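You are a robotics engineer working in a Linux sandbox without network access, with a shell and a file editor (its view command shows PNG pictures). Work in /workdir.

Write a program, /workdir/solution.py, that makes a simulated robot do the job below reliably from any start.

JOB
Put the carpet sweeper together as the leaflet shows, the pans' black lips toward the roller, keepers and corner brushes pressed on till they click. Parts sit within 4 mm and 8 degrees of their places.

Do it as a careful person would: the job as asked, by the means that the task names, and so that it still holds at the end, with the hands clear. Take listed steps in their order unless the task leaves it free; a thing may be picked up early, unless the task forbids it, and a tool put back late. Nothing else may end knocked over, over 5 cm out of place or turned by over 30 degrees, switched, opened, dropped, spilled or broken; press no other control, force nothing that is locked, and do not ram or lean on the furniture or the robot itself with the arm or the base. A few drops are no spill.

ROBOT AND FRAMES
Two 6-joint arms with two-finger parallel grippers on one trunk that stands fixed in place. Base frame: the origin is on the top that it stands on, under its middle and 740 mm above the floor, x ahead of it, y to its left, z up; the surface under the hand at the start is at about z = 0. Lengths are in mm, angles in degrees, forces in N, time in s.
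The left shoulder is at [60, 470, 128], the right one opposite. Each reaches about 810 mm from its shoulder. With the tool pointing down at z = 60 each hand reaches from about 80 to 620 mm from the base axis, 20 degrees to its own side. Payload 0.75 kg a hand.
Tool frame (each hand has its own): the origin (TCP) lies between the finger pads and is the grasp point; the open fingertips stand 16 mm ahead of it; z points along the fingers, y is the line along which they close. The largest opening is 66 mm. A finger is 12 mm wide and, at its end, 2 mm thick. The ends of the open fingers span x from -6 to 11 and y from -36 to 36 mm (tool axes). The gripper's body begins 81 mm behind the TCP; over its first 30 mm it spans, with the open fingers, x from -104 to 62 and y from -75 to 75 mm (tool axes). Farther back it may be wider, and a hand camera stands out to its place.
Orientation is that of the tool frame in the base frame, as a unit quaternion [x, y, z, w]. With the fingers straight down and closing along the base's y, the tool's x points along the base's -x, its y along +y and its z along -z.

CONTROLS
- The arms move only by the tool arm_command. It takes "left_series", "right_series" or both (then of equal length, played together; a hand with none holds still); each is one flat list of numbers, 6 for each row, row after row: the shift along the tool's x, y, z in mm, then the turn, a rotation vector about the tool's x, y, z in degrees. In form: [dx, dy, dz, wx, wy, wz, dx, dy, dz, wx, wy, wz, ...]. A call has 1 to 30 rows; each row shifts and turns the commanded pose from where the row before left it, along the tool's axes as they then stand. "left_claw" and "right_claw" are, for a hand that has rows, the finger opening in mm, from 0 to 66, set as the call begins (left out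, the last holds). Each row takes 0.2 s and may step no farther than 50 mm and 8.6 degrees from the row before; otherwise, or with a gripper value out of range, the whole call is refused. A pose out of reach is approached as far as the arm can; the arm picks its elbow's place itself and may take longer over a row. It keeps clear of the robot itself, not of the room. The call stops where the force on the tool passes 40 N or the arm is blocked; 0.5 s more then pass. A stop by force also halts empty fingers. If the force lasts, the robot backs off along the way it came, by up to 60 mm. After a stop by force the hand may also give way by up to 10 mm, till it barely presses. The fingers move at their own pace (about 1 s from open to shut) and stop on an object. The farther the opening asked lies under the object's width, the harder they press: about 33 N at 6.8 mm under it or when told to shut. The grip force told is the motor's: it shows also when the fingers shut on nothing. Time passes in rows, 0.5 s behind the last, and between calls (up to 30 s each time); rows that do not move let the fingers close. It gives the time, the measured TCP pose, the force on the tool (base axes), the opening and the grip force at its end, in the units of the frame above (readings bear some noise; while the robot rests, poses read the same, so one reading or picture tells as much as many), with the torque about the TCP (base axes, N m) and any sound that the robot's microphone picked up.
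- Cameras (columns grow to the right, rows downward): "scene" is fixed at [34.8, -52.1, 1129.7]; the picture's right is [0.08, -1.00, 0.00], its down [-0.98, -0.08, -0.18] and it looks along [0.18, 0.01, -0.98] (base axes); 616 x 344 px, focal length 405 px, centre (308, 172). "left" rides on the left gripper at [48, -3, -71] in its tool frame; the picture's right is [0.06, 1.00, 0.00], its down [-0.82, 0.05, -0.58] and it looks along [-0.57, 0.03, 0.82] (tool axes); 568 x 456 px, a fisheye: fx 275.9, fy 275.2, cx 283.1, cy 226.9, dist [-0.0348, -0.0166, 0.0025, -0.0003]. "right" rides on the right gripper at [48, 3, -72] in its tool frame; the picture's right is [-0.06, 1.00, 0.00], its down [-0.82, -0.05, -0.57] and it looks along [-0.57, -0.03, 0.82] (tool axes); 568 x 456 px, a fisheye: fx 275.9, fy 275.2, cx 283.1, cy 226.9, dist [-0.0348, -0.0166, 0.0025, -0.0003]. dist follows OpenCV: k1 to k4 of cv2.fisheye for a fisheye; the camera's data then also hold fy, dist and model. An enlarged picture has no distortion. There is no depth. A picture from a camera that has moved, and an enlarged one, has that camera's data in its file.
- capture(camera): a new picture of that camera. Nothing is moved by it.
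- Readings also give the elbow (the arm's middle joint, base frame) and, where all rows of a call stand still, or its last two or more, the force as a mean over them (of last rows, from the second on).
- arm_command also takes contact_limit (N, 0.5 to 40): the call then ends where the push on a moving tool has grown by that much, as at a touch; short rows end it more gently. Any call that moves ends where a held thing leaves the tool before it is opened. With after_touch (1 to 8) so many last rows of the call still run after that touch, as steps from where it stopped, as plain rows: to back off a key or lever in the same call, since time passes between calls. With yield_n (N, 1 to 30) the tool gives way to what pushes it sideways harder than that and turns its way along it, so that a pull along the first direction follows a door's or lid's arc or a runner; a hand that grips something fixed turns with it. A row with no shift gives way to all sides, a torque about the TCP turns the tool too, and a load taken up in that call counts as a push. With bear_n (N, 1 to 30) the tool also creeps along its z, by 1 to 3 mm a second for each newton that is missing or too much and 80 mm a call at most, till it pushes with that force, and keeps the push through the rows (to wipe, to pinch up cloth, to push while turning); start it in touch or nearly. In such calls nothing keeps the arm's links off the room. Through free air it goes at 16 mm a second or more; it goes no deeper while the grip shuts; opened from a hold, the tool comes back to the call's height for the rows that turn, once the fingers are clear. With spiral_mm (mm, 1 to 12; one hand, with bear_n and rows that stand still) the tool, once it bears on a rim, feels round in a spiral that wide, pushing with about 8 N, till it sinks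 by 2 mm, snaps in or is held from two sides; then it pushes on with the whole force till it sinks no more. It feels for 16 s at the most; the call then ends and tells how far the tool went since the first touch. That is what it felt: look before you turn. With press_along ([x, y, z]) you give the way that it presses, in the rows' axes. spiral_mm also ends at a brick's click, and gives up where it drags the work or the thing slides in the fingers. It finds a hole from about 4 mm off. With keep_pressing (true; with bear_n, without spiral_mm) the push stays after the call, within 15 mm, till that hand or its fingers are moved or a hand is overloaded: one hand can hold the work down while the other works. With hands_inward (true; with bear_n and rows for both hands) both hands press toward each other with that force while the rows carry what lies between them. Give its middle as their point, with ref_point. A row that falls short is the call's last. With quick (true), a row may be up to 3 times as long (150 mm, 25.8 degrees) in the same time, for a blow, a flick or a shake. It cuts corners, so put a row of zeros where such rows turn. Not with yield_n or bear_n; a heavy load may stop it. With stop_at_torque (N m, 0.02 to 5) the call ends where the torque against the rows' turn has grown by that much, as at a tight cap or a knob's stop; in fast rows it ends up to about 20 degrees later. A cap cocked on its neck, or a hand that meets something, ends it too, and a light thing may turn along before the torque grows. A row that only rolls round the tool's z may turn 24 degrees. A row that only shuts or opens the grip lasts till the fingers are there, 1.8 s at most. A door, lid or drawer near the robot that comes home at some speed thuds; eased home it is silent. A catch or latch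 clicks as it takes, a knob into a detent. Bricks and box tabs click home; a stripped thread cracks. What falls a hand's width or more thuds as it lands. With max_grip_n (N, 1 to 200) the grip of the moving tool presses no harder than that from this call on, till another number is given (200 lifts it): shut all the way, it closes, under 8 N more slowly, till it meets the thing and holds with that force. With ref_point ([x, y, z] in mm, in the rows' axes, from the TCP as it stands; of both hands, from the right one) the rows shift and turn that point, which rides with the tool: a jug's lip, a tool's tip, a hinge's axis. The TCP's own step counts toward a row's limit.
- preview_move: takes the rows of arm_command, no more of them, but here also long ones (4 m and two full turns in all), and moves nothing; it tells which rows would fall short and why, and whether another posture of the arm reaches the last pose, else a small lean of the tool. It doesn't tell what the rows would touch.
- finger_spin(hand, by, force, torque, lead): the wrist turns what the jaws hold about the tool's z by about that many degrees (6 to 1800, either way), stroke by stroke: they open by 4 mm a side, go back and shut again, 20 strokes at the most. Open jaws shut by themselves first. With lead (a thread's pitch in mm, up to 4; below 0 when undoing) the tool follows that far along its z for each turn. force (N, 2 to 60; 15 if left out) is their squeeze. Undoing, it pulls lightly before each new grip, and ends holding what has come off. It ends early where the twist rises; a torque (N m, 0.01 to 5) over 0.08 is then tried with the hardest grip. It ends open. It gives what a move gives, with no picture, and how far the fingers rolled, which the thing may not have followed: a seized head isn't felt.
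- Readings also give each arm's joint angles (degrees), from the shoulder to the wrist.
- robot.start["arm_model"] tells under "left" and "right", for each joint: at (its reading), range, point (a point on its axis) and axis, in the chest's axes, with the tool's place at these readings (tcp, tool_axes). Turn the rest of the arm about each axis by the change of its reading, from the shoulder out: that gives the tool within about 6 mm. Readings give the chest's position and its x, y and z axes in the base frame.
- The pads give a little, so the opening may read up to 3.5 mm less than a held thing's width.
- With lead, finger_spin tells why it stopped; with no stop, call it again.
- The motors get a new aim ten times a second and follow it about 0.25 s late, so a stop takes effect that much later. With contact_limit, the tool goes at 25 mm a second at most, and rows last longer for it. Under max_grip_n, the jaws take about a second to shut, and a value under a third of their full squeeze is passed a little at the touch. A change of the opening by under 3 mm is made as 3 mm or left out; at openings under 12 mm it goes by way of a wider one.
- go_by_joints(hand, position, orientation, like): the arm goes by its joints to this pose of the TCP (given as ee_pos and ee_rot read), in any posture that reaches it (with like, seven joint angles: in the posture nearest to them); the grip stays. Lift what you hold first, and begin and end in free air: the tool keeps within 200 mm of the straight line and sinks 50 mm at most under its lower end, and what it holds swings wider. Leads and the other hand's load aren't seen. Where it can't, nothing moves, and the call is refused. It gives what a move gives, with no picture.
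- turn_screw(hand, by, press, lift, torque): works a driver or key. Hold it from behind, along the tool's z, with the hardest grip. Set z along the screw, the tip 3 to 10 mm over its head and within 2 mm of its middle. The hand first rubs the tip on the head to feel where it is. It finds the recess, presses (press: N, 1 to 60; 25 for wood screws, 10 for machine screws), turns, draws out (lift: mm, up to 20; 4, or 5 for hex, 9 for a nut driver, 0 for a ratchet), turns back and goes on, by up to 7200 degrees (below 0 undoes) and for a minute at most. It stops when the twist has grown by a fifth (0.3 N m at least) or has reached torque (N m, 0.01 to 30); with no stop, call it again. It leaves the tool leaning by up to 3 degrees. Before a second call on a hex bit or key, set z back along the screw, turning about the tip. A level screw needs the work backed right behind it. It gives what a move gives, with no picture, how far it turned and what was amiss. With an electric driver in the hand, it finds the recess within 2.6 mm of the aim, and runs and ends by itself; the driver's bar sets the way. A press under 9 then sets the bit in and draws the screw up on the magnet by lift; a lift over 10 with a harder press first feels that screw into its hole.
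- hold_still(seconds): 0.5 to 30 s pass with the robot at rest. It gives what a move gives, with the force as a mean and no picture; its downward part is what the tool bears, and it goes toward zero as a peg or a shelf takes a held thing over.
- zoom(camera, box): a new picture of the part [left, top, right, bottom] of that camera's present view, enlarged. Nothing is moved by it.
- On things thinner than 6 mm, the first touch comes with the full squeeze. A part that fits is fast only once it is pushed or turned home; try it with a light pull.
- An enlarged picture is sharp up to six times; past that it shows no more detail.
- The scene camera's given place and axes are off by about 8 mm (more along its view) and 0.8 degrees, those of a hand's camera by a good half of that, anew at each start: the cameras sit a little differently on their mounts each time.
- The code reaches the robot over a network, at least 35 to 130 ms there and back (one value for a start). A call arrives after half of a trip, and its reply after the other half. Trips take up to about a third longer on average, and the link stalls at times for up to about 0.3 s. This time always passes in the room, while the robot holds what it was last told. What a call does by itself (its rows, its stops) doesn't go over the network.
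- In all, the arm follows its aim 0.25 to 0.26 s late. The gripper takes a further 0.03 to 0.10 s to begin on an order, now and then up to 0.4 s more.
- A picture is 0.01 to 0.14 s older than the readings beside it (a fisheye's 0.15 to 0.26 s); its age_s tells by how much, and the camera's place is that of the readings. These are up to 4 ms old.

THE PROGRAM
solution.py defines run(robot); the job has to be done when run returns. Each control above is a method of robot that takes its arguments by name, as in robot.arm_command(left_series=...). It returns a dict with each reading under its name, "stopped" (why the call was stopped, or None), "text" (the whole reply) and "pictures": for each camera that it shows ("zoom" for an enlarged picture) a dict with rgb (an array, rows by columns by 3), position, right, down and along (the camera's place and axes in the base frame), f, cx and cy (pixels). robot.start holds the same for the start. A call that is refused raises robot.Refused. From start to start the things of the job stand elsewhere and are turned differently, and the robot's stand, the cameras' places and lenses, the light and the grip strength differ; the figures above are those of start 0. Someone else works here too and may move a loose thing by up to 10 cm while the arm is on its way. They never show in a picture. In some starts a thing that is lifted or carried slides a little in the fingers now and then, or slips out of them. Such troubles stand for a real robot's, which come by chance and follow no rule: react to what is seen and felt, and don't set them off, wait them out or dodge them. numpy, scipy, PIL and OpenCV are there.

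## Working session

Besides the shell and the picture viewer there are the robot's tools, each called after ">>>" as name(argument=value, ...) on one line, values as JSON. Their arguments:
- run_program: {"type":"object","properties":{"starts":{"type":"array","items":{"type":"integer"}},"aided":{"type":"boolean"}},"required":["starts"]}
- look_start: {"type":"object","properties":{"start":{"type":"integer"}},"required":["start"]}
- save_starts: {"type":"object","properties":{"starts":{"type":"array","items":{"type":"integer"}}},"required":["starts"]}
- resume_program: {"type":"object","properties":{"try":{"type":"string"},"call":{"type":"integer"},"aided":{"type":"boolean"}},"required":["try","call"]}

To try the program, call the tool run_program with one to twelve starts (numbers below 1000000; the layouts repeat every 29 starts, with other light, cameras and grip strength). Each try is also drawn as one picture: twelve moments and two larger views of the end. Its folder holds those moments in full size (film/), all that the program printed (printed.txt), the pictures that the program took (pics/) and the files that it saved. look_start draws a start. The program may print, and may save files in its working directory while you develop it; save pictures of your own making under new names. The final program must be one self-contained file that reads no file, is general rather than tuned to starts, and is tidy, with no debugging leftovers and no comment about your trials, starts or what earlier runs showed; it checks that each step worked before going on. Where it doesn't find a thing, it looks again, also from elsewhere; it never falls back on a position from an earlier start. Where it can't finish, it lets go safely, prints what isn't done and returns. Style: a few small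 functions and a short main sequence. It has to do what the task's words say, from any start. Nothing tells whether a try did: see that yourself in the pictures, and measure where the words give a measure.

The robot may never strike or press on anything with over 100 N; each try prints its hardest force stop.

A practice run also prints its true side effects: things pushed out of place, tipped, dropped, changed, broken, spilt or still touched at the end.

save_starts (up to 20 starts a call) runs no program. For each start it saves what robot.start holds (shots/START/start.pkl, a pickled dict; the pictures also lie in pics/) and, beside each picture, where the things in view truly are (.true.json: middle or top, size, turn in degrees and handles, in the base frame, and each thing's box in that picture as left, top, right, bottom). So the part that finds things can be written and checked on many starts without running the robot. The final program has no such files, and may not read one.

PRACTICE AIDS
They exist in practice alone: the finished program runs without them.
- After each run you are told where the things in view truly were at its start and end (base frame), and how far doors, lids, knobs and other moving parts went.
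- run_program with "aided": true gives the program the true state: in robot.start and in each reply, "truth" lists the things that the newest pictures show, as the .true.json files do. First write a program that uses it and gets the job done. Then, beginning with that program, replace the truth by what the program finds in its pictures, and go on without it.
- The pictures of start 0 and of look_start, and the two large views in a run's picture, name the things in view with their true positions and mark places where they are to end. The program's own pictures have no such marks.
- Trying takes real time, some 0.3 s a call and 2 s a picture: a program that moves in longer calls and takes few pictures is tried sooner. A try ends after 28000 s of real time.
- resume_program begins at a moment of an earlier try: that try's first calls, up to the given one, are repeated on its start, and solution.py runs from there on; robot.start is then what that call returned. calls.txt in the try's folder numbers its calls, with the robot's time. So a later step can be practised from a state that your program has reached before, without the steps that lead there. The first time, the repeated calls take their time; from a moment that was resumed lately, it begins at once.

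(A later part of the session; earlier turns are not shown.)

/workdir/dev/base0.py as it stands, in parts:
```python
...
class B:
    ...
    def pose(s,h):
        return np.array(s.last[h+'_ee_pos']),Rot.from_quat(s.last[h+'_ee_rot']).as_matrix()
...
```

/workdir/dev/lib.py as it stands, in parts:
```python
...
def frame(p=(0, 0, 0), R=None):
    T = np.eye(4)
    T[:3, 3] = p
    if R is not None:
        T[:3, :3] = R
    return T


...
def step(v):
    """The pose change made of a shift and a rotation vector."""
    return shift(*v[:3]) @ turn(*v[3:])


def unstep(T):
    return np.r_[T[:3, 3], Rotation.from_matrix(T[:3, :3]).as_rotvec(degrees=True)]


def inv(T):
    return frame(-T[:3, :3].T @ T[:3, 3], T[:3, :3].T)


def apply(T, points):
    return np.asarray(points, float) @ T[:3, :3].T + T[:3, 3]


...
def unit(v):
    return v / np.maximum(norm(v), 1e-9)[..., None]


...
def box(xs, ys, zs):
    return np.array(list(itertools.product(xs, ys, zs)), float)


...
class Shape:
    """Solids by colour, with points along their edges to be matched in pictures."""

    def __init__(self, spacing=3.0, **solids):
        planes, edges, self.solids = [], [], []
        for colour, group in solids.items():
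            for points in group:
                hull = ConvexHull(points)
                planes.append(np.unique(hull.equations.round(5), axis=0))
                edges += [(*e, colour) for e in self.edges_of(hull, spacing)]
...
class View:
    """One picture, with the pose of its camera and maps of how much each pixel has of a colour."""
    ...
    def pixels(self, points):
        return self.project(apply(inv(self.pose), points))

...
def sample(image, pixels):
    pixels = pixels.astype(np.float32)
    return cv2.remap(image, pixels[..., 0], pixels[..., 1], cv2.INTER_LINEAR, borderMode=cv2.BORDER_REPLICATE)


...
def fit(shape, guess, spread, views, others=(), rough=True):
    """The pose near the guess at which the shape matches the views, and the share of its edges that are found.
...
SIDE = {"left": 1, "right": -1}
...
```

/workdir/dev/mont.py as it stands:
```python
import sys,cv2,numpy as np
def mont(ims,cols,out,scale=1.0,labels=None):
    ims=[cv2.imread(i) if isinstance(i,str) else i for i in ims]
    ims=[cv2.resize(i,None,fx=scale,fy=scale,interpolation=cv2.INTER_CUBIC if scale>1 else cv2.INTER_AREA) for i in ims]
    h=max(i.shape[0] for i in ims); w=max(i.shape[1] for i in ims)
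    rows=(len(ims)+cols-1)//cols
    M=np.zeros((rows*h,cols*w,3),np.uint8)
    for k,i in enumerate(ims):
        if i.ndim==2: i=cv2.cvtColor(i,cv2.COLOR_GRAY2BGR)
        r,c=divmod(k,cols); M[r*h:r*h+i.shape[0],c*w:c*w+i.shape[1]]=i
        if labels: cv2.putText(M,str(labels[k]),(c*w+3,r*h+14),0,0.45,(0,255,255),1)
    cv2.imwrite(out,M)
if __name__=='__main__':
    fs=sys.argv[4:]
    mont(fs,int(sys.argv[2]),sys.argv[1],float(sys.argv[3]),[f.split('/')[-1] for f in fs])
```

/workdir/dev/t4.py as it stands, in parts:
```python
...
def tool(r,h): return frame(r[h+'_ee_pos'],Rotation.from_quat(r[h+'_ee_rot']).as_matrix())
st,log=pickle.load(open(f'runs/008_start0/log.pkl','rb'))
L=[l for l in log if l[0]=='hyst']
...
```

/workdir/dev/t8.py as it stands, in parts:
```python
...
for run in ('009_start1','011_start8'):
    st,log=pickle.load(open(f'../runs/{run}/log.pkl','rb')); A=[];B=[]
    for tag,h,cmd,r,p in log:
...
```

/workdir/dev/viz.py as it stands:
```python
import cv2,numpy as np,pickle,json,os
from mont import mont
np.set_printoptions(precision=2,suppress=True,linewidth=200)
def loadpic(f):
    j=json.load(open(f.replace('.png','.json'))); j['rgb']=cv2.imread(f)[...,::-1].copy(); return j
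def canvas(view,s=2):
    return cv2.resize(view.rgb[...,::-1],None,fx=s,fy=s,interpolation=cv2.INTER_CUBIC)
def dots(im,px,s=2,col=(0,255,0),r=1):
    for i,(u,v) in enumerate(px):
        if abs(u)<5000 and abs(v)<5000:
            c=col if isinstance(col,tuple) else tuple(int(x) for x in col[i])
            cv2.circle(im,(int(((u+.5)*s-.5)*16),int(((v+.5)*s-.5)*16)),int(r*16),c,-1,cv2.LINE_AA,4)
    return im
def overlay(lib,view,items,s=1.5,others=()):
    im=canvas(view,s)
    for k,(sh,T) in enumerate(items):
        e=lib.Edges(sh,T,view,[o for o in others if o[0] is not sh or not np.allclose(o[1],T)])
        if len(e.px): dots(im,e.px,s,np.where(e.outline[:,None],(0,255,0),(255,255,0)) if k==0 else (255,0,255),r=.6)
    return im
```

```bash
cd /workdir; cat runs/012_start1/o.txt
```

```text
same 12.3 [195.8  59.7  51.2] [-4.2 -0.3 -8.8] [-0.3  -0.98  0.1  -0.33 -0.16 -0.14] [0.3 2.9 1.4]
same 14.9 [197.   58.5  49.7] [ -3.   -1.5 -10.3] [-0.15 -0.81 -0.5  -0.33  0.28 -0.32] [-0.7  0.3  0.5]
same 17.6 [195.7  60.1  53.7] [-4.3  0.1 -6.3] [-0.31 -0.86  0.37 -0.36 -0.43 -0.37] [0.6 1.1 1.5]
same 20.2 [196.8  59.   52.1] [-3.2 -1.  -7.9] [-0.24 -0.56 -0.5  -0.16  0.3  -0.1 ] [-0.6 -0.7  0.6]
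same 22.9 [196.3  58.9  52.8] [-3.7 -1.1 -7.2] [-0.24 -0.84  0.15 -0.3  -0.46  0.03] [-0.3 -2.   0.8]
same 25.5 [196.7  58.2  50.4] [-3.3 -1.8 -9.6] [-0.22 -0.76 -0.46 -0.19  0.11 -0.3 ] [0.4 3.3 1.5]
same 28.1 [196.5  59.8  54. ] [-3.5 -0.2 -6. ] [-0.34 -0.74  0.21 -0.02 -0.3  -0.34] [1.  0.6 0.8]
same 30.8 [196.5  56.9  51.6] [-3.5 -3.1 -8.4] [-0.2  -0.69 -0.36 -0.21 -0.43  0.06] [-2.3 -6.3  0.3]
hold 34.4 [196.9  57.1  51.6] [-3.1 -2.9 -8.4] [-0.16 -0.77 -0.21 -0.21 -0.5  -0.02] [-1.5 -4.7  0. ]
hold 38.0 [197.4  57.3  51.6] [-2.6 -2.7 -8.4] [-0.12 -0.86 -0.05 -0.21 -0.57  0.03] [-1.7 -4.7 -0.1]
hold 41.6 [197.7  57.4  51.5] [-2.3 -2.6 -8.5] [-0.09 -0.91  0.03 -0.21 -0.59  0.05] [-0.6 -3.1  0.3]
hold 45.3 [197.8  57.4  51.1] [-2.2 -2.6 -8.9] [-0.08 -0.93 -0.   -0.21 -0.54  0.07] [-0.2 -1.7  1.4]
still 46.9 [197.9  57.4  51. ] [-2.1 -2.6 -9. ] [-0.07 -0.94 -0.   -0.2  -0.53  0.08] [-1.2 -3.2 -0.1]
still 48.5 [198.   57.4  50.9] [-2.  -2.6 -9.1] [-0.06 -0.96 -0.   -0.2  -0.52  0.09] [-1.  -1.9  0.2]
still 50.1 [198.1  57.4  50.9] [-1.9 -2.6 -9.1] [-0.05 -0.96  0.01 -0.2  -0.52  0.1 ] [-0.2 -1.3  0.1]
still 51.7 [198.2  57.4  50.8] [-1.8 -2.6 -9.2] [-0.04 -0.97  0.01 -0.2  -0.52  0.11] [-0.8 -3.  -0.2]
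push 52.8 [198.7  57.9  36.2] [-1.3 -2.1 -3.8] [-0.03 -0.37 -0.06 -0.13 -0.44  0.11] [-0.1  0.3  1.6]
push 53.8 [198.8  58.1  27.9] [-1.2 -1.9 -4.1] [-0.01 -0.36 -0.13 -0.16 -0.26  0.14] [0.1 0.8 0.5]
push 54.8 [198.9  58.7  19.9] [-1.1 -1.3 -4.1] [-0.03 -0.62  0.36 -0.13 -0.6   0.11] [0.3 0.8 1.3]
push 55.8 [198.8  57.6  16.4] [-1.2 -2.4  0.4] [-0.    0.03  0.03 -0.16 -0.81  0.04] [ 0.5  0.5 10.8]
push 56.8 [198.8  57.6  16.3] [-1.2 -2.4  8.3] [-0.    0.56  0.59 -0.16 -1.9   0.04] [-1.4 -7.2 18.1]
push 57.9 [198.8  57.6  16.3] [-1.2 -2.4 16.3] [ 0.02  1.32  0.74 -0.22 -2.58  0.08] [ -2.9 -11.6  24.4]
push 58.9 [198.9  57.5  16.2] [-1.1 -2.5 24.2] [-0.01  1.95  1.1  -0.11 -3.55  0.14] [ -3.1 -15.4  33.1]
push 59.9 [199.2  57.5  16.5] [-0.8 -2.5 32.5] [-0.01  2.7   1.33 -0.02 -4.39  0.23] [-0.2 -1.8  0.4]
push 60.9 [199.4  58.5  16.4] [-0.6 -1.5 40.4] [-0.03  3.32  1.73  0.03 -5.16  0.19] [-0.7 -6.2  7.2]
push 61.9 [199.4  58.5  16.3] [-0.6 -1.5 48.3] [-0.03  4.01  2.01  0.03 -6.12  0.19] [-3.  -6.1 16.1]
push 62.9 [199.5  58.5  16.3] [-0.5 -1.5 56.3] [-0.04  4.93  1.85  0.08 -6.64  0.17] [ -2.5 -11.3  21.7]
push 64.0 [199.6  58.6  16.2] [-0.4 -1.4 64.2] [-0.03  6.04  1.33  0.08 -6.75  0.29] [ -4.1 -15.   27.9]
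push 65.1 [199.4  58.3  16.4] [-0.6 -1.7 72.4] [-0.04  6.9   1.32  0.08 -7.61  0.28] [-1.2 -2.5  0.8]
up 66.7 [198.7  55.2 119.4] [-1.3 -4.8 59.4] [ -0.07   1.79   8.09   0.18 -10.55   0.4 ] [-1.  -1.3 -1.2]
jump 67.7 [199.5  58.9  55.2] [-0.5 -1.1 -4.8] [-0.05 -0.53  0.05  0.07 -0.21  0.17] [0.3 0.3 1.8]
touch 70.4 [198.9  56.1  16.7] [-1.1 -3.9 56.7] [-0.    4.32  3.07 -0.01 -8.7   0.11] [-1.5 -1.9  0. ]
up 71.6 [198.5  55.9  47.2] [ -1.5  -4.1 -12.8] [-0.02 -1.29 -0.11 -0.06 -0.63  0.1 ] [ 0.8  1.4 -2.2]
jump 72.4 [199.2  57.4  47.6] [ -0.8  -2.6 -12.4] [-0.03 -1.24 -0.12  0.05 -0.17  0.08] [0.6 3.6 0.2]
touch 75.1 [199.8  57.8  16.5] [-0.2 -2.2 56.5] [-0.08  4.33  3.02  0.32 -8.09 -0.04] [-1.3 -2.6 -0.3]
up 76.3 [198.   56.1  45.4] [ -2.   -3.9 -14.6] [-0.02 -0.87 -1.22 -0.2   0.62  0.12] [-0.6 -0.3 -2.5]
jump 77.1 [198.2  55.6  47.1] [ -1.8  -4.4 -12.9] [-0.09 -0.83 -0.98  0.08  0.17  0.01] [-1.4 -5.3 -0.6]
bear 81.8 [199.1  57.   16.6] [ -0.9  -3.  -13.4] [-0.02 -0.55 -1.6   0.04  1.57  0.08] [-0.4 -0.7  6.2]
after 82.8 [199.1  57.   16.6] [ -0.9  -3.  -13.4] [-0.02 -0.55 -1.6   0.04  1.57  0.08] [-0.5 -1.1  6. ]
up 84.0 [198.   54.8  38.6] [ -2.   -5.2 -21.4] [-0.02 -1.96 -0.54 -0.13 -0.14  0.12] [-0.5 -1.2 -1.9]
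jump 84.9 [198.2  55.2  38.9] [ -1.8  -4.8 -21.1] [ 0.   -1.96 -0.49 -0.16 -0.09  0.14] [ 0.3  0.9 -0.8]
bear 89.5 [199.   57.2  16.5] [ -1.   -2.8 -13.5] [ 0.05 -0.55 -1.62 -0.22  1.64  0.11] [-1.6 -4.2 16.6]
after 90.5 [199.   57.2  16.5] [ -1.   -2.8 -13.5] [ 0.05 -0.55 -1.62 -0.22  1.64  0.11] [-1.2 -4.5 15.2]
up 91.8 [198.4  53.   29.1] [ -1.6  -7.  -30.9] [-0.05 -1.96 -2.39  0.2   1.8   0.03] [-0.1 -0.6 -1.7]
jump 92.6 [198.8  53.4  36.7] [ -1.2  -6.6 -23.3] [-0.   -1.9  -1.02  0.15  0.12  0.09] [-0.8 -0.9 -1.4]
bear 97.2 [200.   57.5  16.4] [  0.   -2.5 -13.6] [ 0.   -0.4  -1.92  0.18  2.13  0.07] [ -2.6 -11.2  26.1]
after 98.3 [200.   57.5  16.4] [  0.   -2.5 -13.6] [ 0.   -0.4  -1.92  0.18  2.13  0.07] [ -2.  -11.   26.4]
up 99.5 [197.6  56.2  26.7] [ -2.4  -3.8 -33.3] [-0.03 -2.32 -2.17 -0.31  2.51  0.03] [-1.5 -2.8  0.2]
jump 100.4 [197.1  52.8  32.8] [ -2.9  -7.2 -27.2] [-0.01 -2.05 -1.51 -0.27  0.53  0.16] [ 0.8  0.  -2.1]
```

```bash
cd /workdir/dev
cat > t9.py <<'E'
from lib import *
from viz import *
st,log=pickle.load(open('../runs/009_start1/log.pkl','rb'))
def tool(r,h): return frame(r[h+'_ee_pos'],Rotation.from_quat(r[h+'_ee_rot']).as_matrix())
G=[l for l in log if l[0]=='grip']; ims=[]
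for k,ax in ((1,0),(7,0),(3,1),(4,1)):
    _,h,cmd,r,p=G[k]; v=View(p['pictures']['left']); T=tool(r,h); s=2.5
    a,z=np.meshgrid(np.arange(-140,140,1/s),np.arange(-230,50,1/s)); P=np.zeros((a.size,3)); P[:,ax]=a.ravel(); P[:,2]=z.ravel()
    px=v.pixels(apply(T,P)).reshape(*a.shape,2); im=sample(v.rgb[...,::-1].copy(),px); im=(255*(im/255)**.6).astype('u1')
    for t in range(-140,140,20): cv2.line(im,(int((t+140)*s),0),(int((t+140)*s),999),(0,160,0),1); cv2.putText(im,str(t),(int((t+140)*s),690),0,.35,(0,0,255))
    for t in range(-220,50,20): cv2.line(im,(0,int((t+230)*s)),(999,int((t+230)*s)),(0,160,0),1); cv2.putText(im,str(t),(0,int((t+230)*s)),0,.35,(0,0,255))
    ims.append(im); print(apply(inv(T),v.pose[:3,3]))
mont(ims,2,'../out/a.png')
E
python3 t9.py
```

```text
[-15.33 330.21 -59.72]
[  12.08 -326.62  -59.45]
[-328.21  -12.81  -59.82]
[-327.51  -14.7   -59.37]
```

View /workdir/out/a.png

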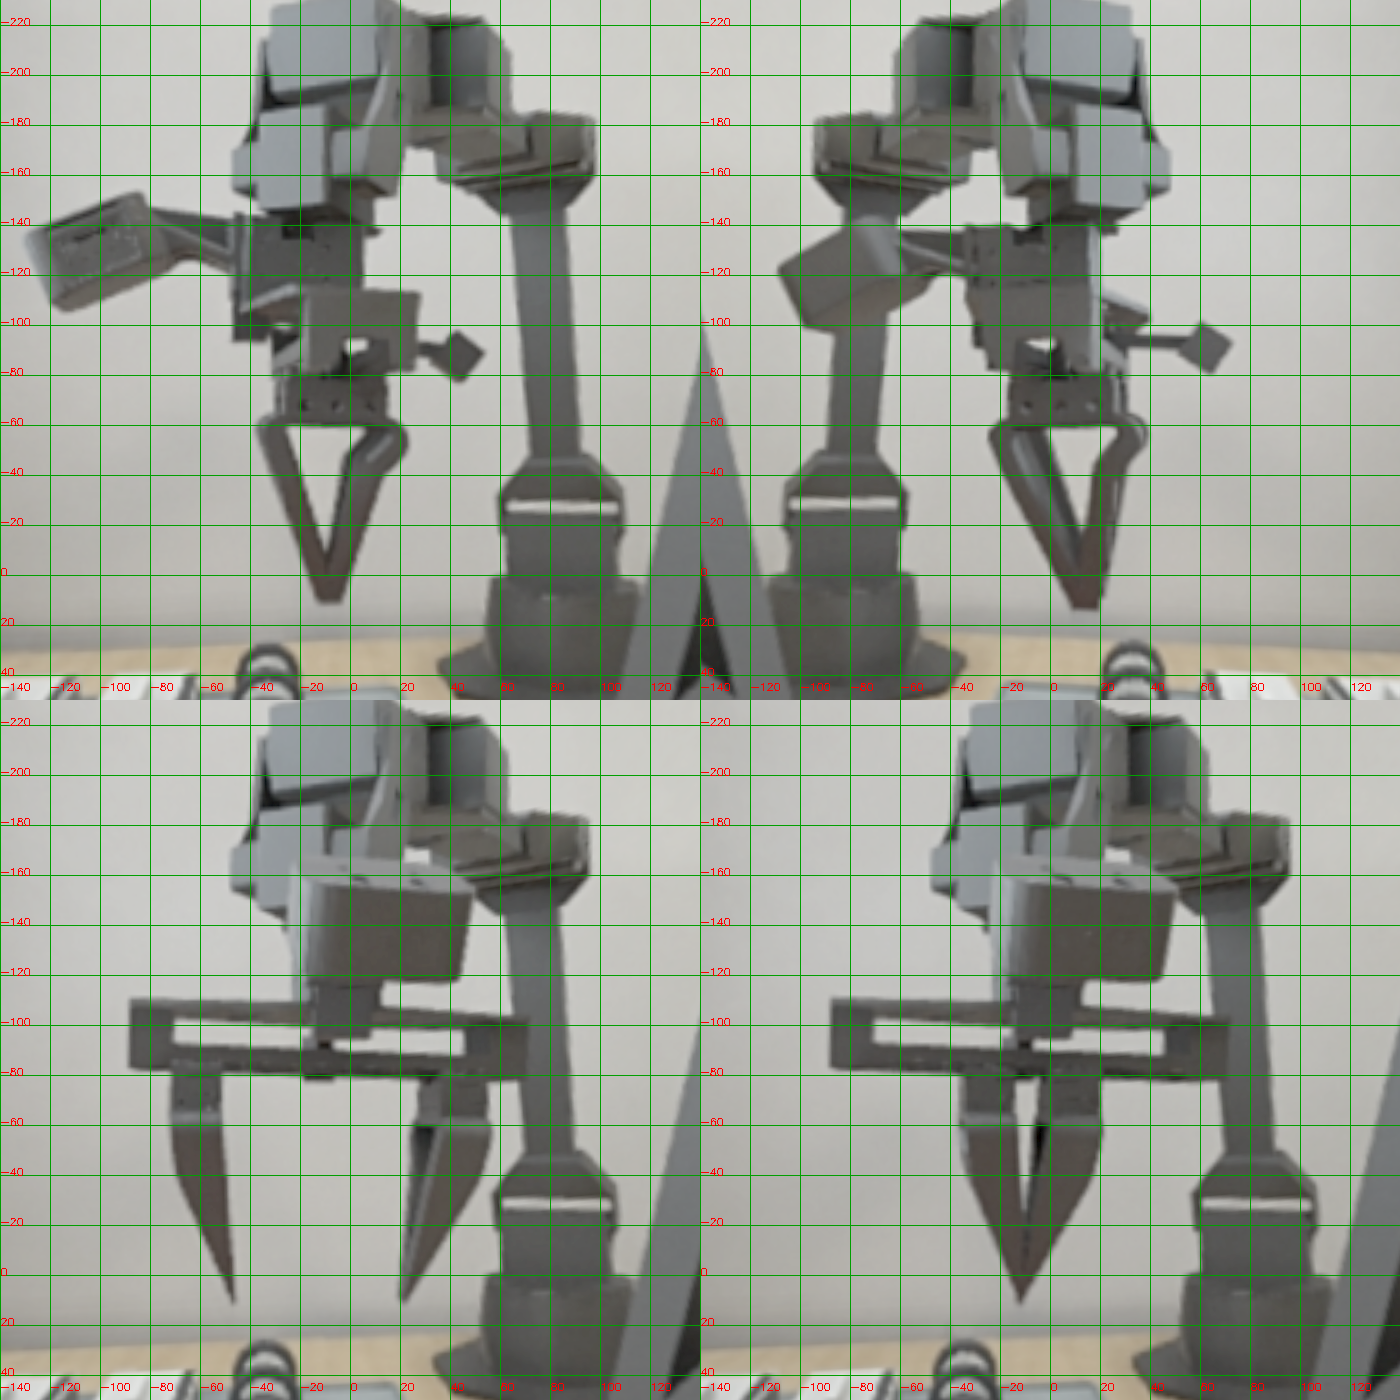

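```bash
cd /workdir/dev
cat > t10.py <<'E'
from lib import *
from viz import *
ims=[]
for s in range(6):
    st=pickle.load(open(f'../shots/{s}/start.pkl','rb'))
    for h in SIDE:
        v=View(st['pictures'][h]); T=frame(st[h+'_ee_pos'],Rotation.from_quat(st[h+'_ee_rot']).as_matrix())
        print(s,h,(inv(T)@v.pose)[:3,3],v.f,v.centre,st[h+'_opening'])
        o=st[h+'_opening']/2
        im=dots(canvas(v,3),v.pixels(apply(T,[[8.5,o,16],[8.5,-o,16],[-3.5,o,16],[-3.5,-o,16]])),3,r=2)
        ims.append(im[450:800,400:1300])
mont(ims,2,'../out/a.png',.8)
E
python3 t10.py
```

```text
0 left [ 48.19  -3.76 -71.25] [275.9 275.2] [282.6 226.4] 65.9
0 right [ 47.04   2.16 -70.97] [275.9 275.2] [282.6 226.4] 65.9
1 left [ 48.08  -2.25 -71.39] [275.9 275.2] [282.6 226.4] 65.9
1 right [ 48.28   2.41 -70.85] [275.9 275.2] [282.6 226.4] 65.9
2 left [ 48.4   -3.64 -71.63] [275.9 275.2] [282.6 226.4] 66.0
2 right [ 46.84   1.83 -70.78] [275.9 275.2] [282.6 226.4] 66.0
3 left [ 47.73  -4.2  -71.26] [275.9 275.2] [282.6 226.4] 66.0
3 right [ 46.38   2.56 -70.99] [275.9 275.2] [282.6 226.4] 66.0
4 left [ 46.94  -3.76 -71.38] [275.9 275.2] [282.6 226.4] 65.9
4 right [ 47.27   3.71 -70.78] [275.9 275.2] [282.6 226.4] 65.9
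5 left [ 47.39  -4.15 -71.42] [275.9 275.2] [282.6 226.4] 66.0
5 right [ 46.28   2.47 -70.59] [275.9 275.2] [282.6 226.4] 66.0
```

View /workdir/out/a.png

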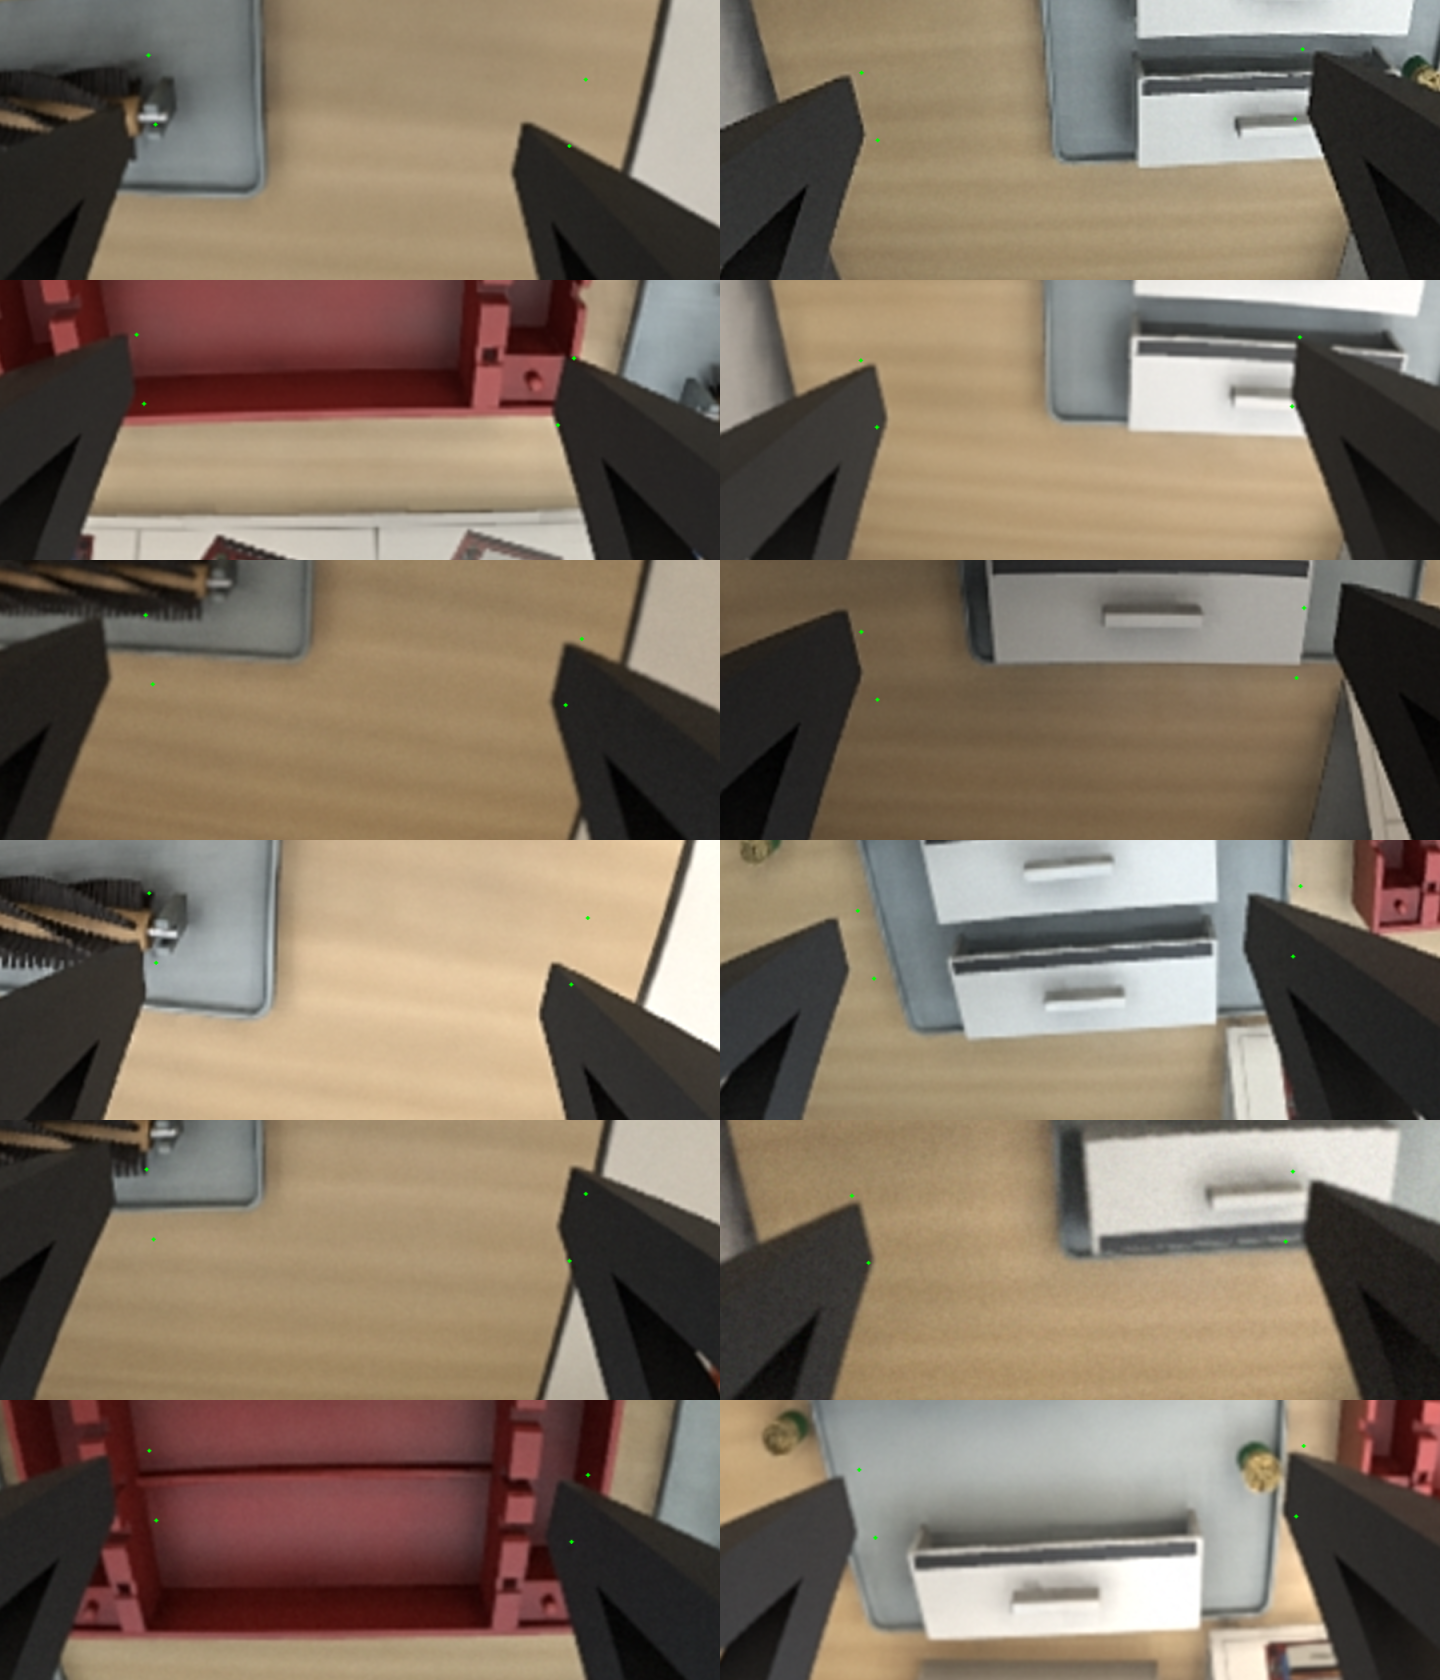

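```bash
cd /workdir/dev; export OMP_NUM_THREADS=1 OPENBLAS_NUM_THREADS=1; cat > m_f.py <<'E'
from lib import *
from viz import *
from scipy.optimize import least_squares
def tool(r,h): return frame(r[h+'_ee_pos'],Rotation.from_quat(r[h+'_ee_rot']).as_matrix())
par=dict(x0=-2.5,x1=7.5,zt=16,t=1.2,b0=-16,b1=19.5,yi=2.8,yo=19)
def lines(p,o,n=12):
    # silhouette: outer camera-side edge, tip inner edge, inner far edge
    f=np.linspace(.06,.94,n)[:,None]; out=[]
    for s in (1,-1):
        A=np.array([p['x1'],o+p['t'],p['zt']]); B=np.array([p['b1'],o+p['yo'],-25]); C=np.array([p['x1'],o,p['zt']]); D=np.array([p['x0'],o,p['zt']]); E=np.array([p['b0'],o+p['yi'],-25])
        for a,b in ((A,B),(C,D),(D,E)): out.append((a+f*(b-a))*[1,s,1])
    return np.array(out)
def shape(p,o):
    s=np.vstack([box((p['x0'],p['x1']),(o,o+p['t']),(p['zt'],)),box((p['b0'],p['b1']),(o+p['yi'],o+p['yo']),(-25,))])
    return Shape(1.5,dark=[s,s*[1,-1,1]])
sh=shape(par,33); obs=[]
for s in range(40):
    st=pickle.load(open(f'../shots/{s}/start.pkl','rb'))
    for h in SIDE:
        v=View(st['pictures'][h]); T=tool(st,h); T1,q=fit(sh,T,[4,4,4,.4,.4,.4],[v]); obs.append([v,T,unstep(inv(T)@T1),st[h+'_opening']/2]); v.maps={}
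for it in range(4):
    M=[]
    for v,T,d,o in obs:
        L=lines(par,o); px=v.pixels(apply(T@step(d),L.reshape(-1,3))).reshape(6,-1,2); t=unit(np.gradient(px,axis=1)); n=t[...,::-1]*[1,-1]
        off=np.arange(-4,4.1,.25); g=sample(cv2.GaussianBlur(v.rgb.astype('f').mean(2),(0,0),.8),(px[:,:,None]+n[:,:,None]*off[:,None]).reshape(-1,len(off),2))
        g=abs(np.gradient(g,axis=1)); k=g.argmax(1); M.append((px.reshape(-1,2)+n.reshape(-1,2)*off[k][:,None],n.reshape(-1,2),g.max(1)>3))
    def res(p,d,ob,m):
        v,T,_,o=ob; return np.r_[((v.pixels(apply(T@step(d),lines(p,o).reshape(-1,3)))-m[0])*m[1]).sum(1)*m[2],d/[4,4,4,.4,.4,.4]*.5]
    for k in range(3):
        for ob,m in zip(obs,M): ob[2]=least_squares(lambda d:res(par,d,ob,m),ob[2],loss='cauchy',f_scale=.5).x
        D=np.array([o[2] for o in obs]); md=np.median(D,0); keys=list(par)
        for ob in obs: ob[2]=ob[2]-md*[0,0,0,1,1,1]
        r=least_squares(lambda x:np.concatenate([res({**dict(zip(keys,x)),'zt':16},ob[2],ob,m)[:-6] for ob,m in zip(obs,M)]+[(x-np.array([par[k] for k in keys]))*.5]),[par[k] for k in keys],loss='cauchy',f_scale=.5)
        par=dict(zip(keys,r.x))
    print({k:round(float(v),2) for k,v in par.items()},np.median(abs(r.fun)),D.mean(0),D.std(0))
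print(D[0::2].mean(0),D[1::2].mean(0))
ims=[dots(canvas(v,2),v.pixels(apply(T@step(d),lines(par,o).reshape(-1,3))),2,r=1)[280:720,100:1030] for v,T,d,o in obs[:8]]
mont(ims,2,'../out/a.png',.8)
E
python3 m_f.py
```

```text
{'x0': -2.66, 'x1': 6.5, 'zt': 16.0, 't': 3.65, 'b0': -16.34, 'b1': 20.0, 'yi': 3.46, 'yo': 18.64} 0.1882348748111351 [ 0.68 -0.71 -0.39  0.18  1.23  0.09] [4.25 3.16 3.78 1.06 2.07 0.7 ]
{'x0': -2.46, 'x1': 6.26, 'zt': 16.0, 't': 4.13, 'b0': -17.4, 'b1': 19.16, 'yi': 4.15, 'yo': 21.0} 0.18916324192915507 [ 0.49 -0.78  0.27  0.02  1.39 -0.05] [4.27 3.13 4.08 1.06 2.3  0.81]
{'x0': -2.33, 'x1': 6.24, 'zt': 16.0, 't': 4.31, 'b0': -18.27, 'b1': 17.98, 'yi': 4.69, 'yo': 23.94} 0.19922293206439806 [ 0.39 -0.76  0.45 -0.    1.44 -0.02] [4.29 3.09 4.15 1.12 2.17 0.92]
{'x0': -2.18, 'x1': 6.64, 'zt': 16.0, 't': 3.53, 'b0': -19.23, 'b1': 16.31, 'yi': 5.26, 'yo': 27.77} 0.21035718956665841 [ 0.27 -0.74  0.51  0.02  1.26  0.01] [4.28 3.08 4.11 0.81 1.87 0.76]
[ 0.06 -0.92  0.51  0.2   0.7   0.1 ] [ 0.49 -0.56  0.51 -0.15  1.82 -0.07]
```

View /workdir/out/a.png

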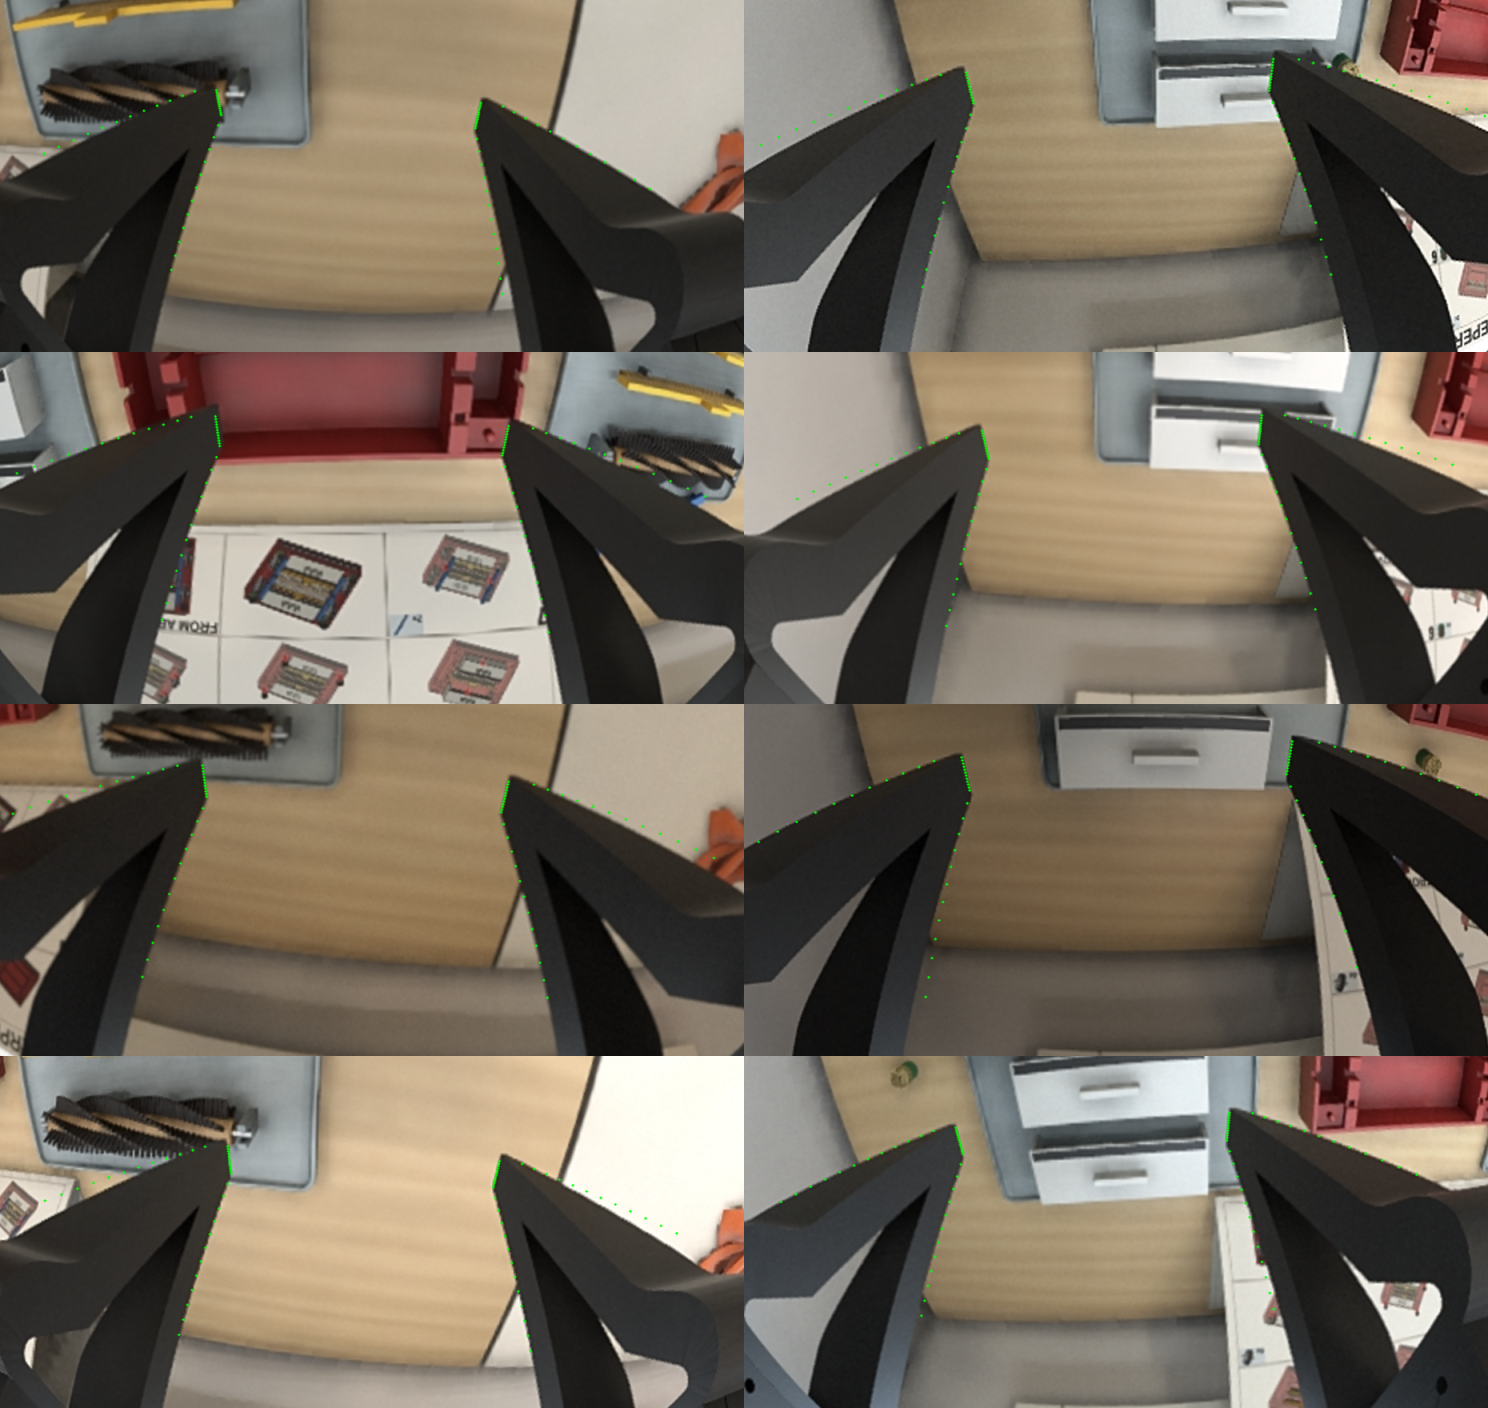

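```bash
cd /workdir/dev; export OMP_NUM_THREADS=1 OPENBLAS_NUM_THREADS=1; cat > m_f.py <<'E'
from lib import *
from viz import *
from scipy.optimize import least_squares
def tool(r,h): return frame(r[h+'_ee_pos'],Rotation.from_quat(r[h+'_ee_rot']).as_matrix())
par=dict(x0=-2.5,x1=7,t=1.2,b0=-14,b1=16,yi=2.8,yo=16.5,g=0); ZB=-20
def lines(p,o,n=12):
    f=np.linspace(.08,.92,n)[:,None]; out=[]; o=o+p['g']
    for s in (1,-1):
        A=np.array([p['x1'],o+p['t'],16]); B=np.array([p['b1'],o+p['yo'],ZB]); C=np.array([p['x1'],o,16]); D=np.array([p['x0'],o,16]); E=np.array([p['b0'],o+p['yi'],ZB])
        for a,b in ((B,A),(C,D),(D,E)): out.append(((a+f*(b-a))*[1,s,1])[::s])
    return np.array(out)
def shape(p,o):
    s=np.vstack([box((p['x0'],p['x1']),(o,o+p['t']),(16,)),box((p['b0'],p['b1']),(o+p['yi'],o+p['yo']),(ZB,))])
    return Shape(1.5,dark=[s,s*[1,-1,1]])
sh=shape(par,33); groups=[]
def add(items):
    g=[(View(p),tool(r,h),r[h+'_opening']/2) for p,r,h in items]; v,T,o=g[0]
    T1,q=fit(sh,T,[4,4,4,.4,.4,.4],[v]); groups.append([g,unstep(inv(T)@T1)]); v.maps={}
for run,tag in [('008_start0','fingers'),('008_start1','fingers'),('008_start8','fingers'),('009_start1','own'),('009_start8','own')]:
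    st,log=pickle.load(open(f'../runs/{run}/log.pkl','rb'))
    for h in SIDE:
        it=[(l[4]['pictures'][h],l[3],h) for l in log if l[0]==tag and l[1]==h]
        if it: add(it)
n0=len(groups)
for s in range(20):
    st=pickle.load(open(f'../shots/{s}/start.pkl','rb'))
    for h in SIDE: add([(st['pictures'][h],st,h)])
for R in (10,8,6,4,3,2):
    M=[]
    for g,d in groups:
      M.append([])
      for v,T,o in g:
        L=lines(par,o); px=v.pixels(apply(T@step(d),L.reshape(-1,3))).reshape(6,-1,2); t=unit(np.gradient(px,axis=1)); n=t[...,::-1]*[1,-1]
        off=np.arange(-R,R+.1,.25); im=sample(cv2.GaussianBlur(v.rgb.astype('f').mean(2),(0,0),.8),(px[:,:,None]+n[:,:,None]*off[:,None]).reshape(-1,len(off),2))
        gr=np.gradient(im,axis=1); k=(gr/(im+20)**.5).argmax(1); ok=gr.max(1)>2.5
        if o<5: ok&=np.repeat([1,0,0,1,0,0],12)>0
        M[-1].append((px.reshape(-1,2)+n.reshape(-1,2)*off[k][:,None],n.reshape(-1,2),ok))
    def res(p,d,g,ms):
        return np.concatenate([((v.pixels(apply(T@step(d),lines(p,o).reshape(-1,3)))-m[0])*m[1]).sum(1)*m[2] for (v,T,o),m in zip(g,ms)]+[d/[4,4,4,.4,.4,.4]*.5])
    keys=list(par); nk=len(keys); x0=np.r_[[par[k] for k in keys],np.concatenate([d for g,d in groups])]
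    def allres(x): return np.concatenate([res(dict(zip(keys,x)),x[nk+6*i:nk+6*i+6],groups[i][0],M[i]) for i in range(len(groups))])
    S=np.zeros((len(allres(x0)),len(x0)),bool); S[:,:nk]=1; r0=0
    for i,(g,d) in enumerate(groups): n=72*len(g)+6; S[r0:r0+n,nk+6*i:nk+6*i+6]=1; r0+=n
    r=least_squares(allres,x0,loss='soft_l1',f_scale=R/6,jac_sparsity=S,max_nfev=15,x_scale='jac'); par=dict(zip(keys,r.x)); D=r.x[nk:].reshape(-1,6)
    for g,d in zip(groups,D): g[1]=d
    print({k:round(float(v),2) for k,v in par.items()},np.median(abs(r.fun)).round(2),D.mean(0),D.std(0))
print(D[:n0])
ims=[dots(canvas(v,2),v.pixels(apply(T@step(d),lines(par,o).reshape(-1,3))),2,r=1)[280:720,100:1030] for g,d in groups[:2]+groups[n0:n0+4] for v,T,o in g[:3]]
mont(ims,2,'../out/a.png',.8)
E
python3 m_f.py
```

```text
{'x0': -5.26, 'x1': 7.49, 't': 3.2, 'b0': -15.99, 'b1': 16.67, 'yi': 1.87, 'yo': 16.87, 'g': -0.36} 0.0 [ 1.59 -1.28  1.26 -0.23  0.09  0.13] [4.75 3.07 4.78 0.97 0.83 0.48]
{'x0': -1.83, 'x1': 8.01, 't': 10.8, 'b0': -10.23, 'b1': 21.53, 'yi': -1.37, 'yo': 9.82, 'g': -0.02} 0.0 [ 0.   -1.68 -0.36 -0.45  0.    0.42] [5.76 3.93 9.   1.68 2.12 1.15]
{'x0': -2.72, 'x1': 8.05, 't': 10.55, 'b0': -9.94, 'b1': 21.58, 'yi': -1.48, 'yo': 10.72, 'g': 0.01} 0.0 [ 0.17 -1.67 -0.07 -0.47  0.06  0.57] [6.   4.06 9.11 1.86 2.45 1.37]
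{'x0': -3.93, 'x1': 8.11, 't': 10.16, 'b0': -7.18, 'b1': 22.77, 'yi': -2.35, 'yo': 7.57, 'g': 0.06} 0.0 [-0.13 -1.73 -0.31 -0.55 -0.02  0.51] [5.8  4.25 8.57 1.59 2.47 1.59]
{'x0': -4.54, 'x1': 8.14, 't': 9.96, 'b0': -6.45, 'b1': 22.74, 'yi': -2.41, 'yo': 7.24, 'g': 0.0} 0.0 [-0.13 -1.71 -0.2  -0.6  -0.42  0.55] [5.81 4.26 8.86 1.69 2.17 1.66]
{'x0': -4.42, 'x1': 8.12, 't': 10.02, 'b0': -6.37, 'b1': 22.77, 'yi': -2.49, 'yo': 7.1, 'g': -0.01} 0.0 [-0.25 -1.7  -0.2  -0.6  -0.35  0.52] [5.91 4.26 8.89 1.74 1.74 1.72]
[[-19.31  -2.75  18.06   0.97  -0.02  -1.56]
 [  1.05  -1.6   -2.44   0.05   2.64   2.39]
 [ -3.89  -3.68   4.9   -0.1   -0.02  -0.62]
 [ -1.84  -2.01   0.89   1.33  -4.14   3.73]
 [  0.47   3.01   4.7   -0.1    0.04  -0.01]
 [  7.58  -7.53   9.58  -0.06   2.89   9.82]
 [ -2.65   4.14   2.7   -0.09   0.24  -0.01]
 [  0.98  -0.23  19.94  -2.06   1.01   0.99]]
```

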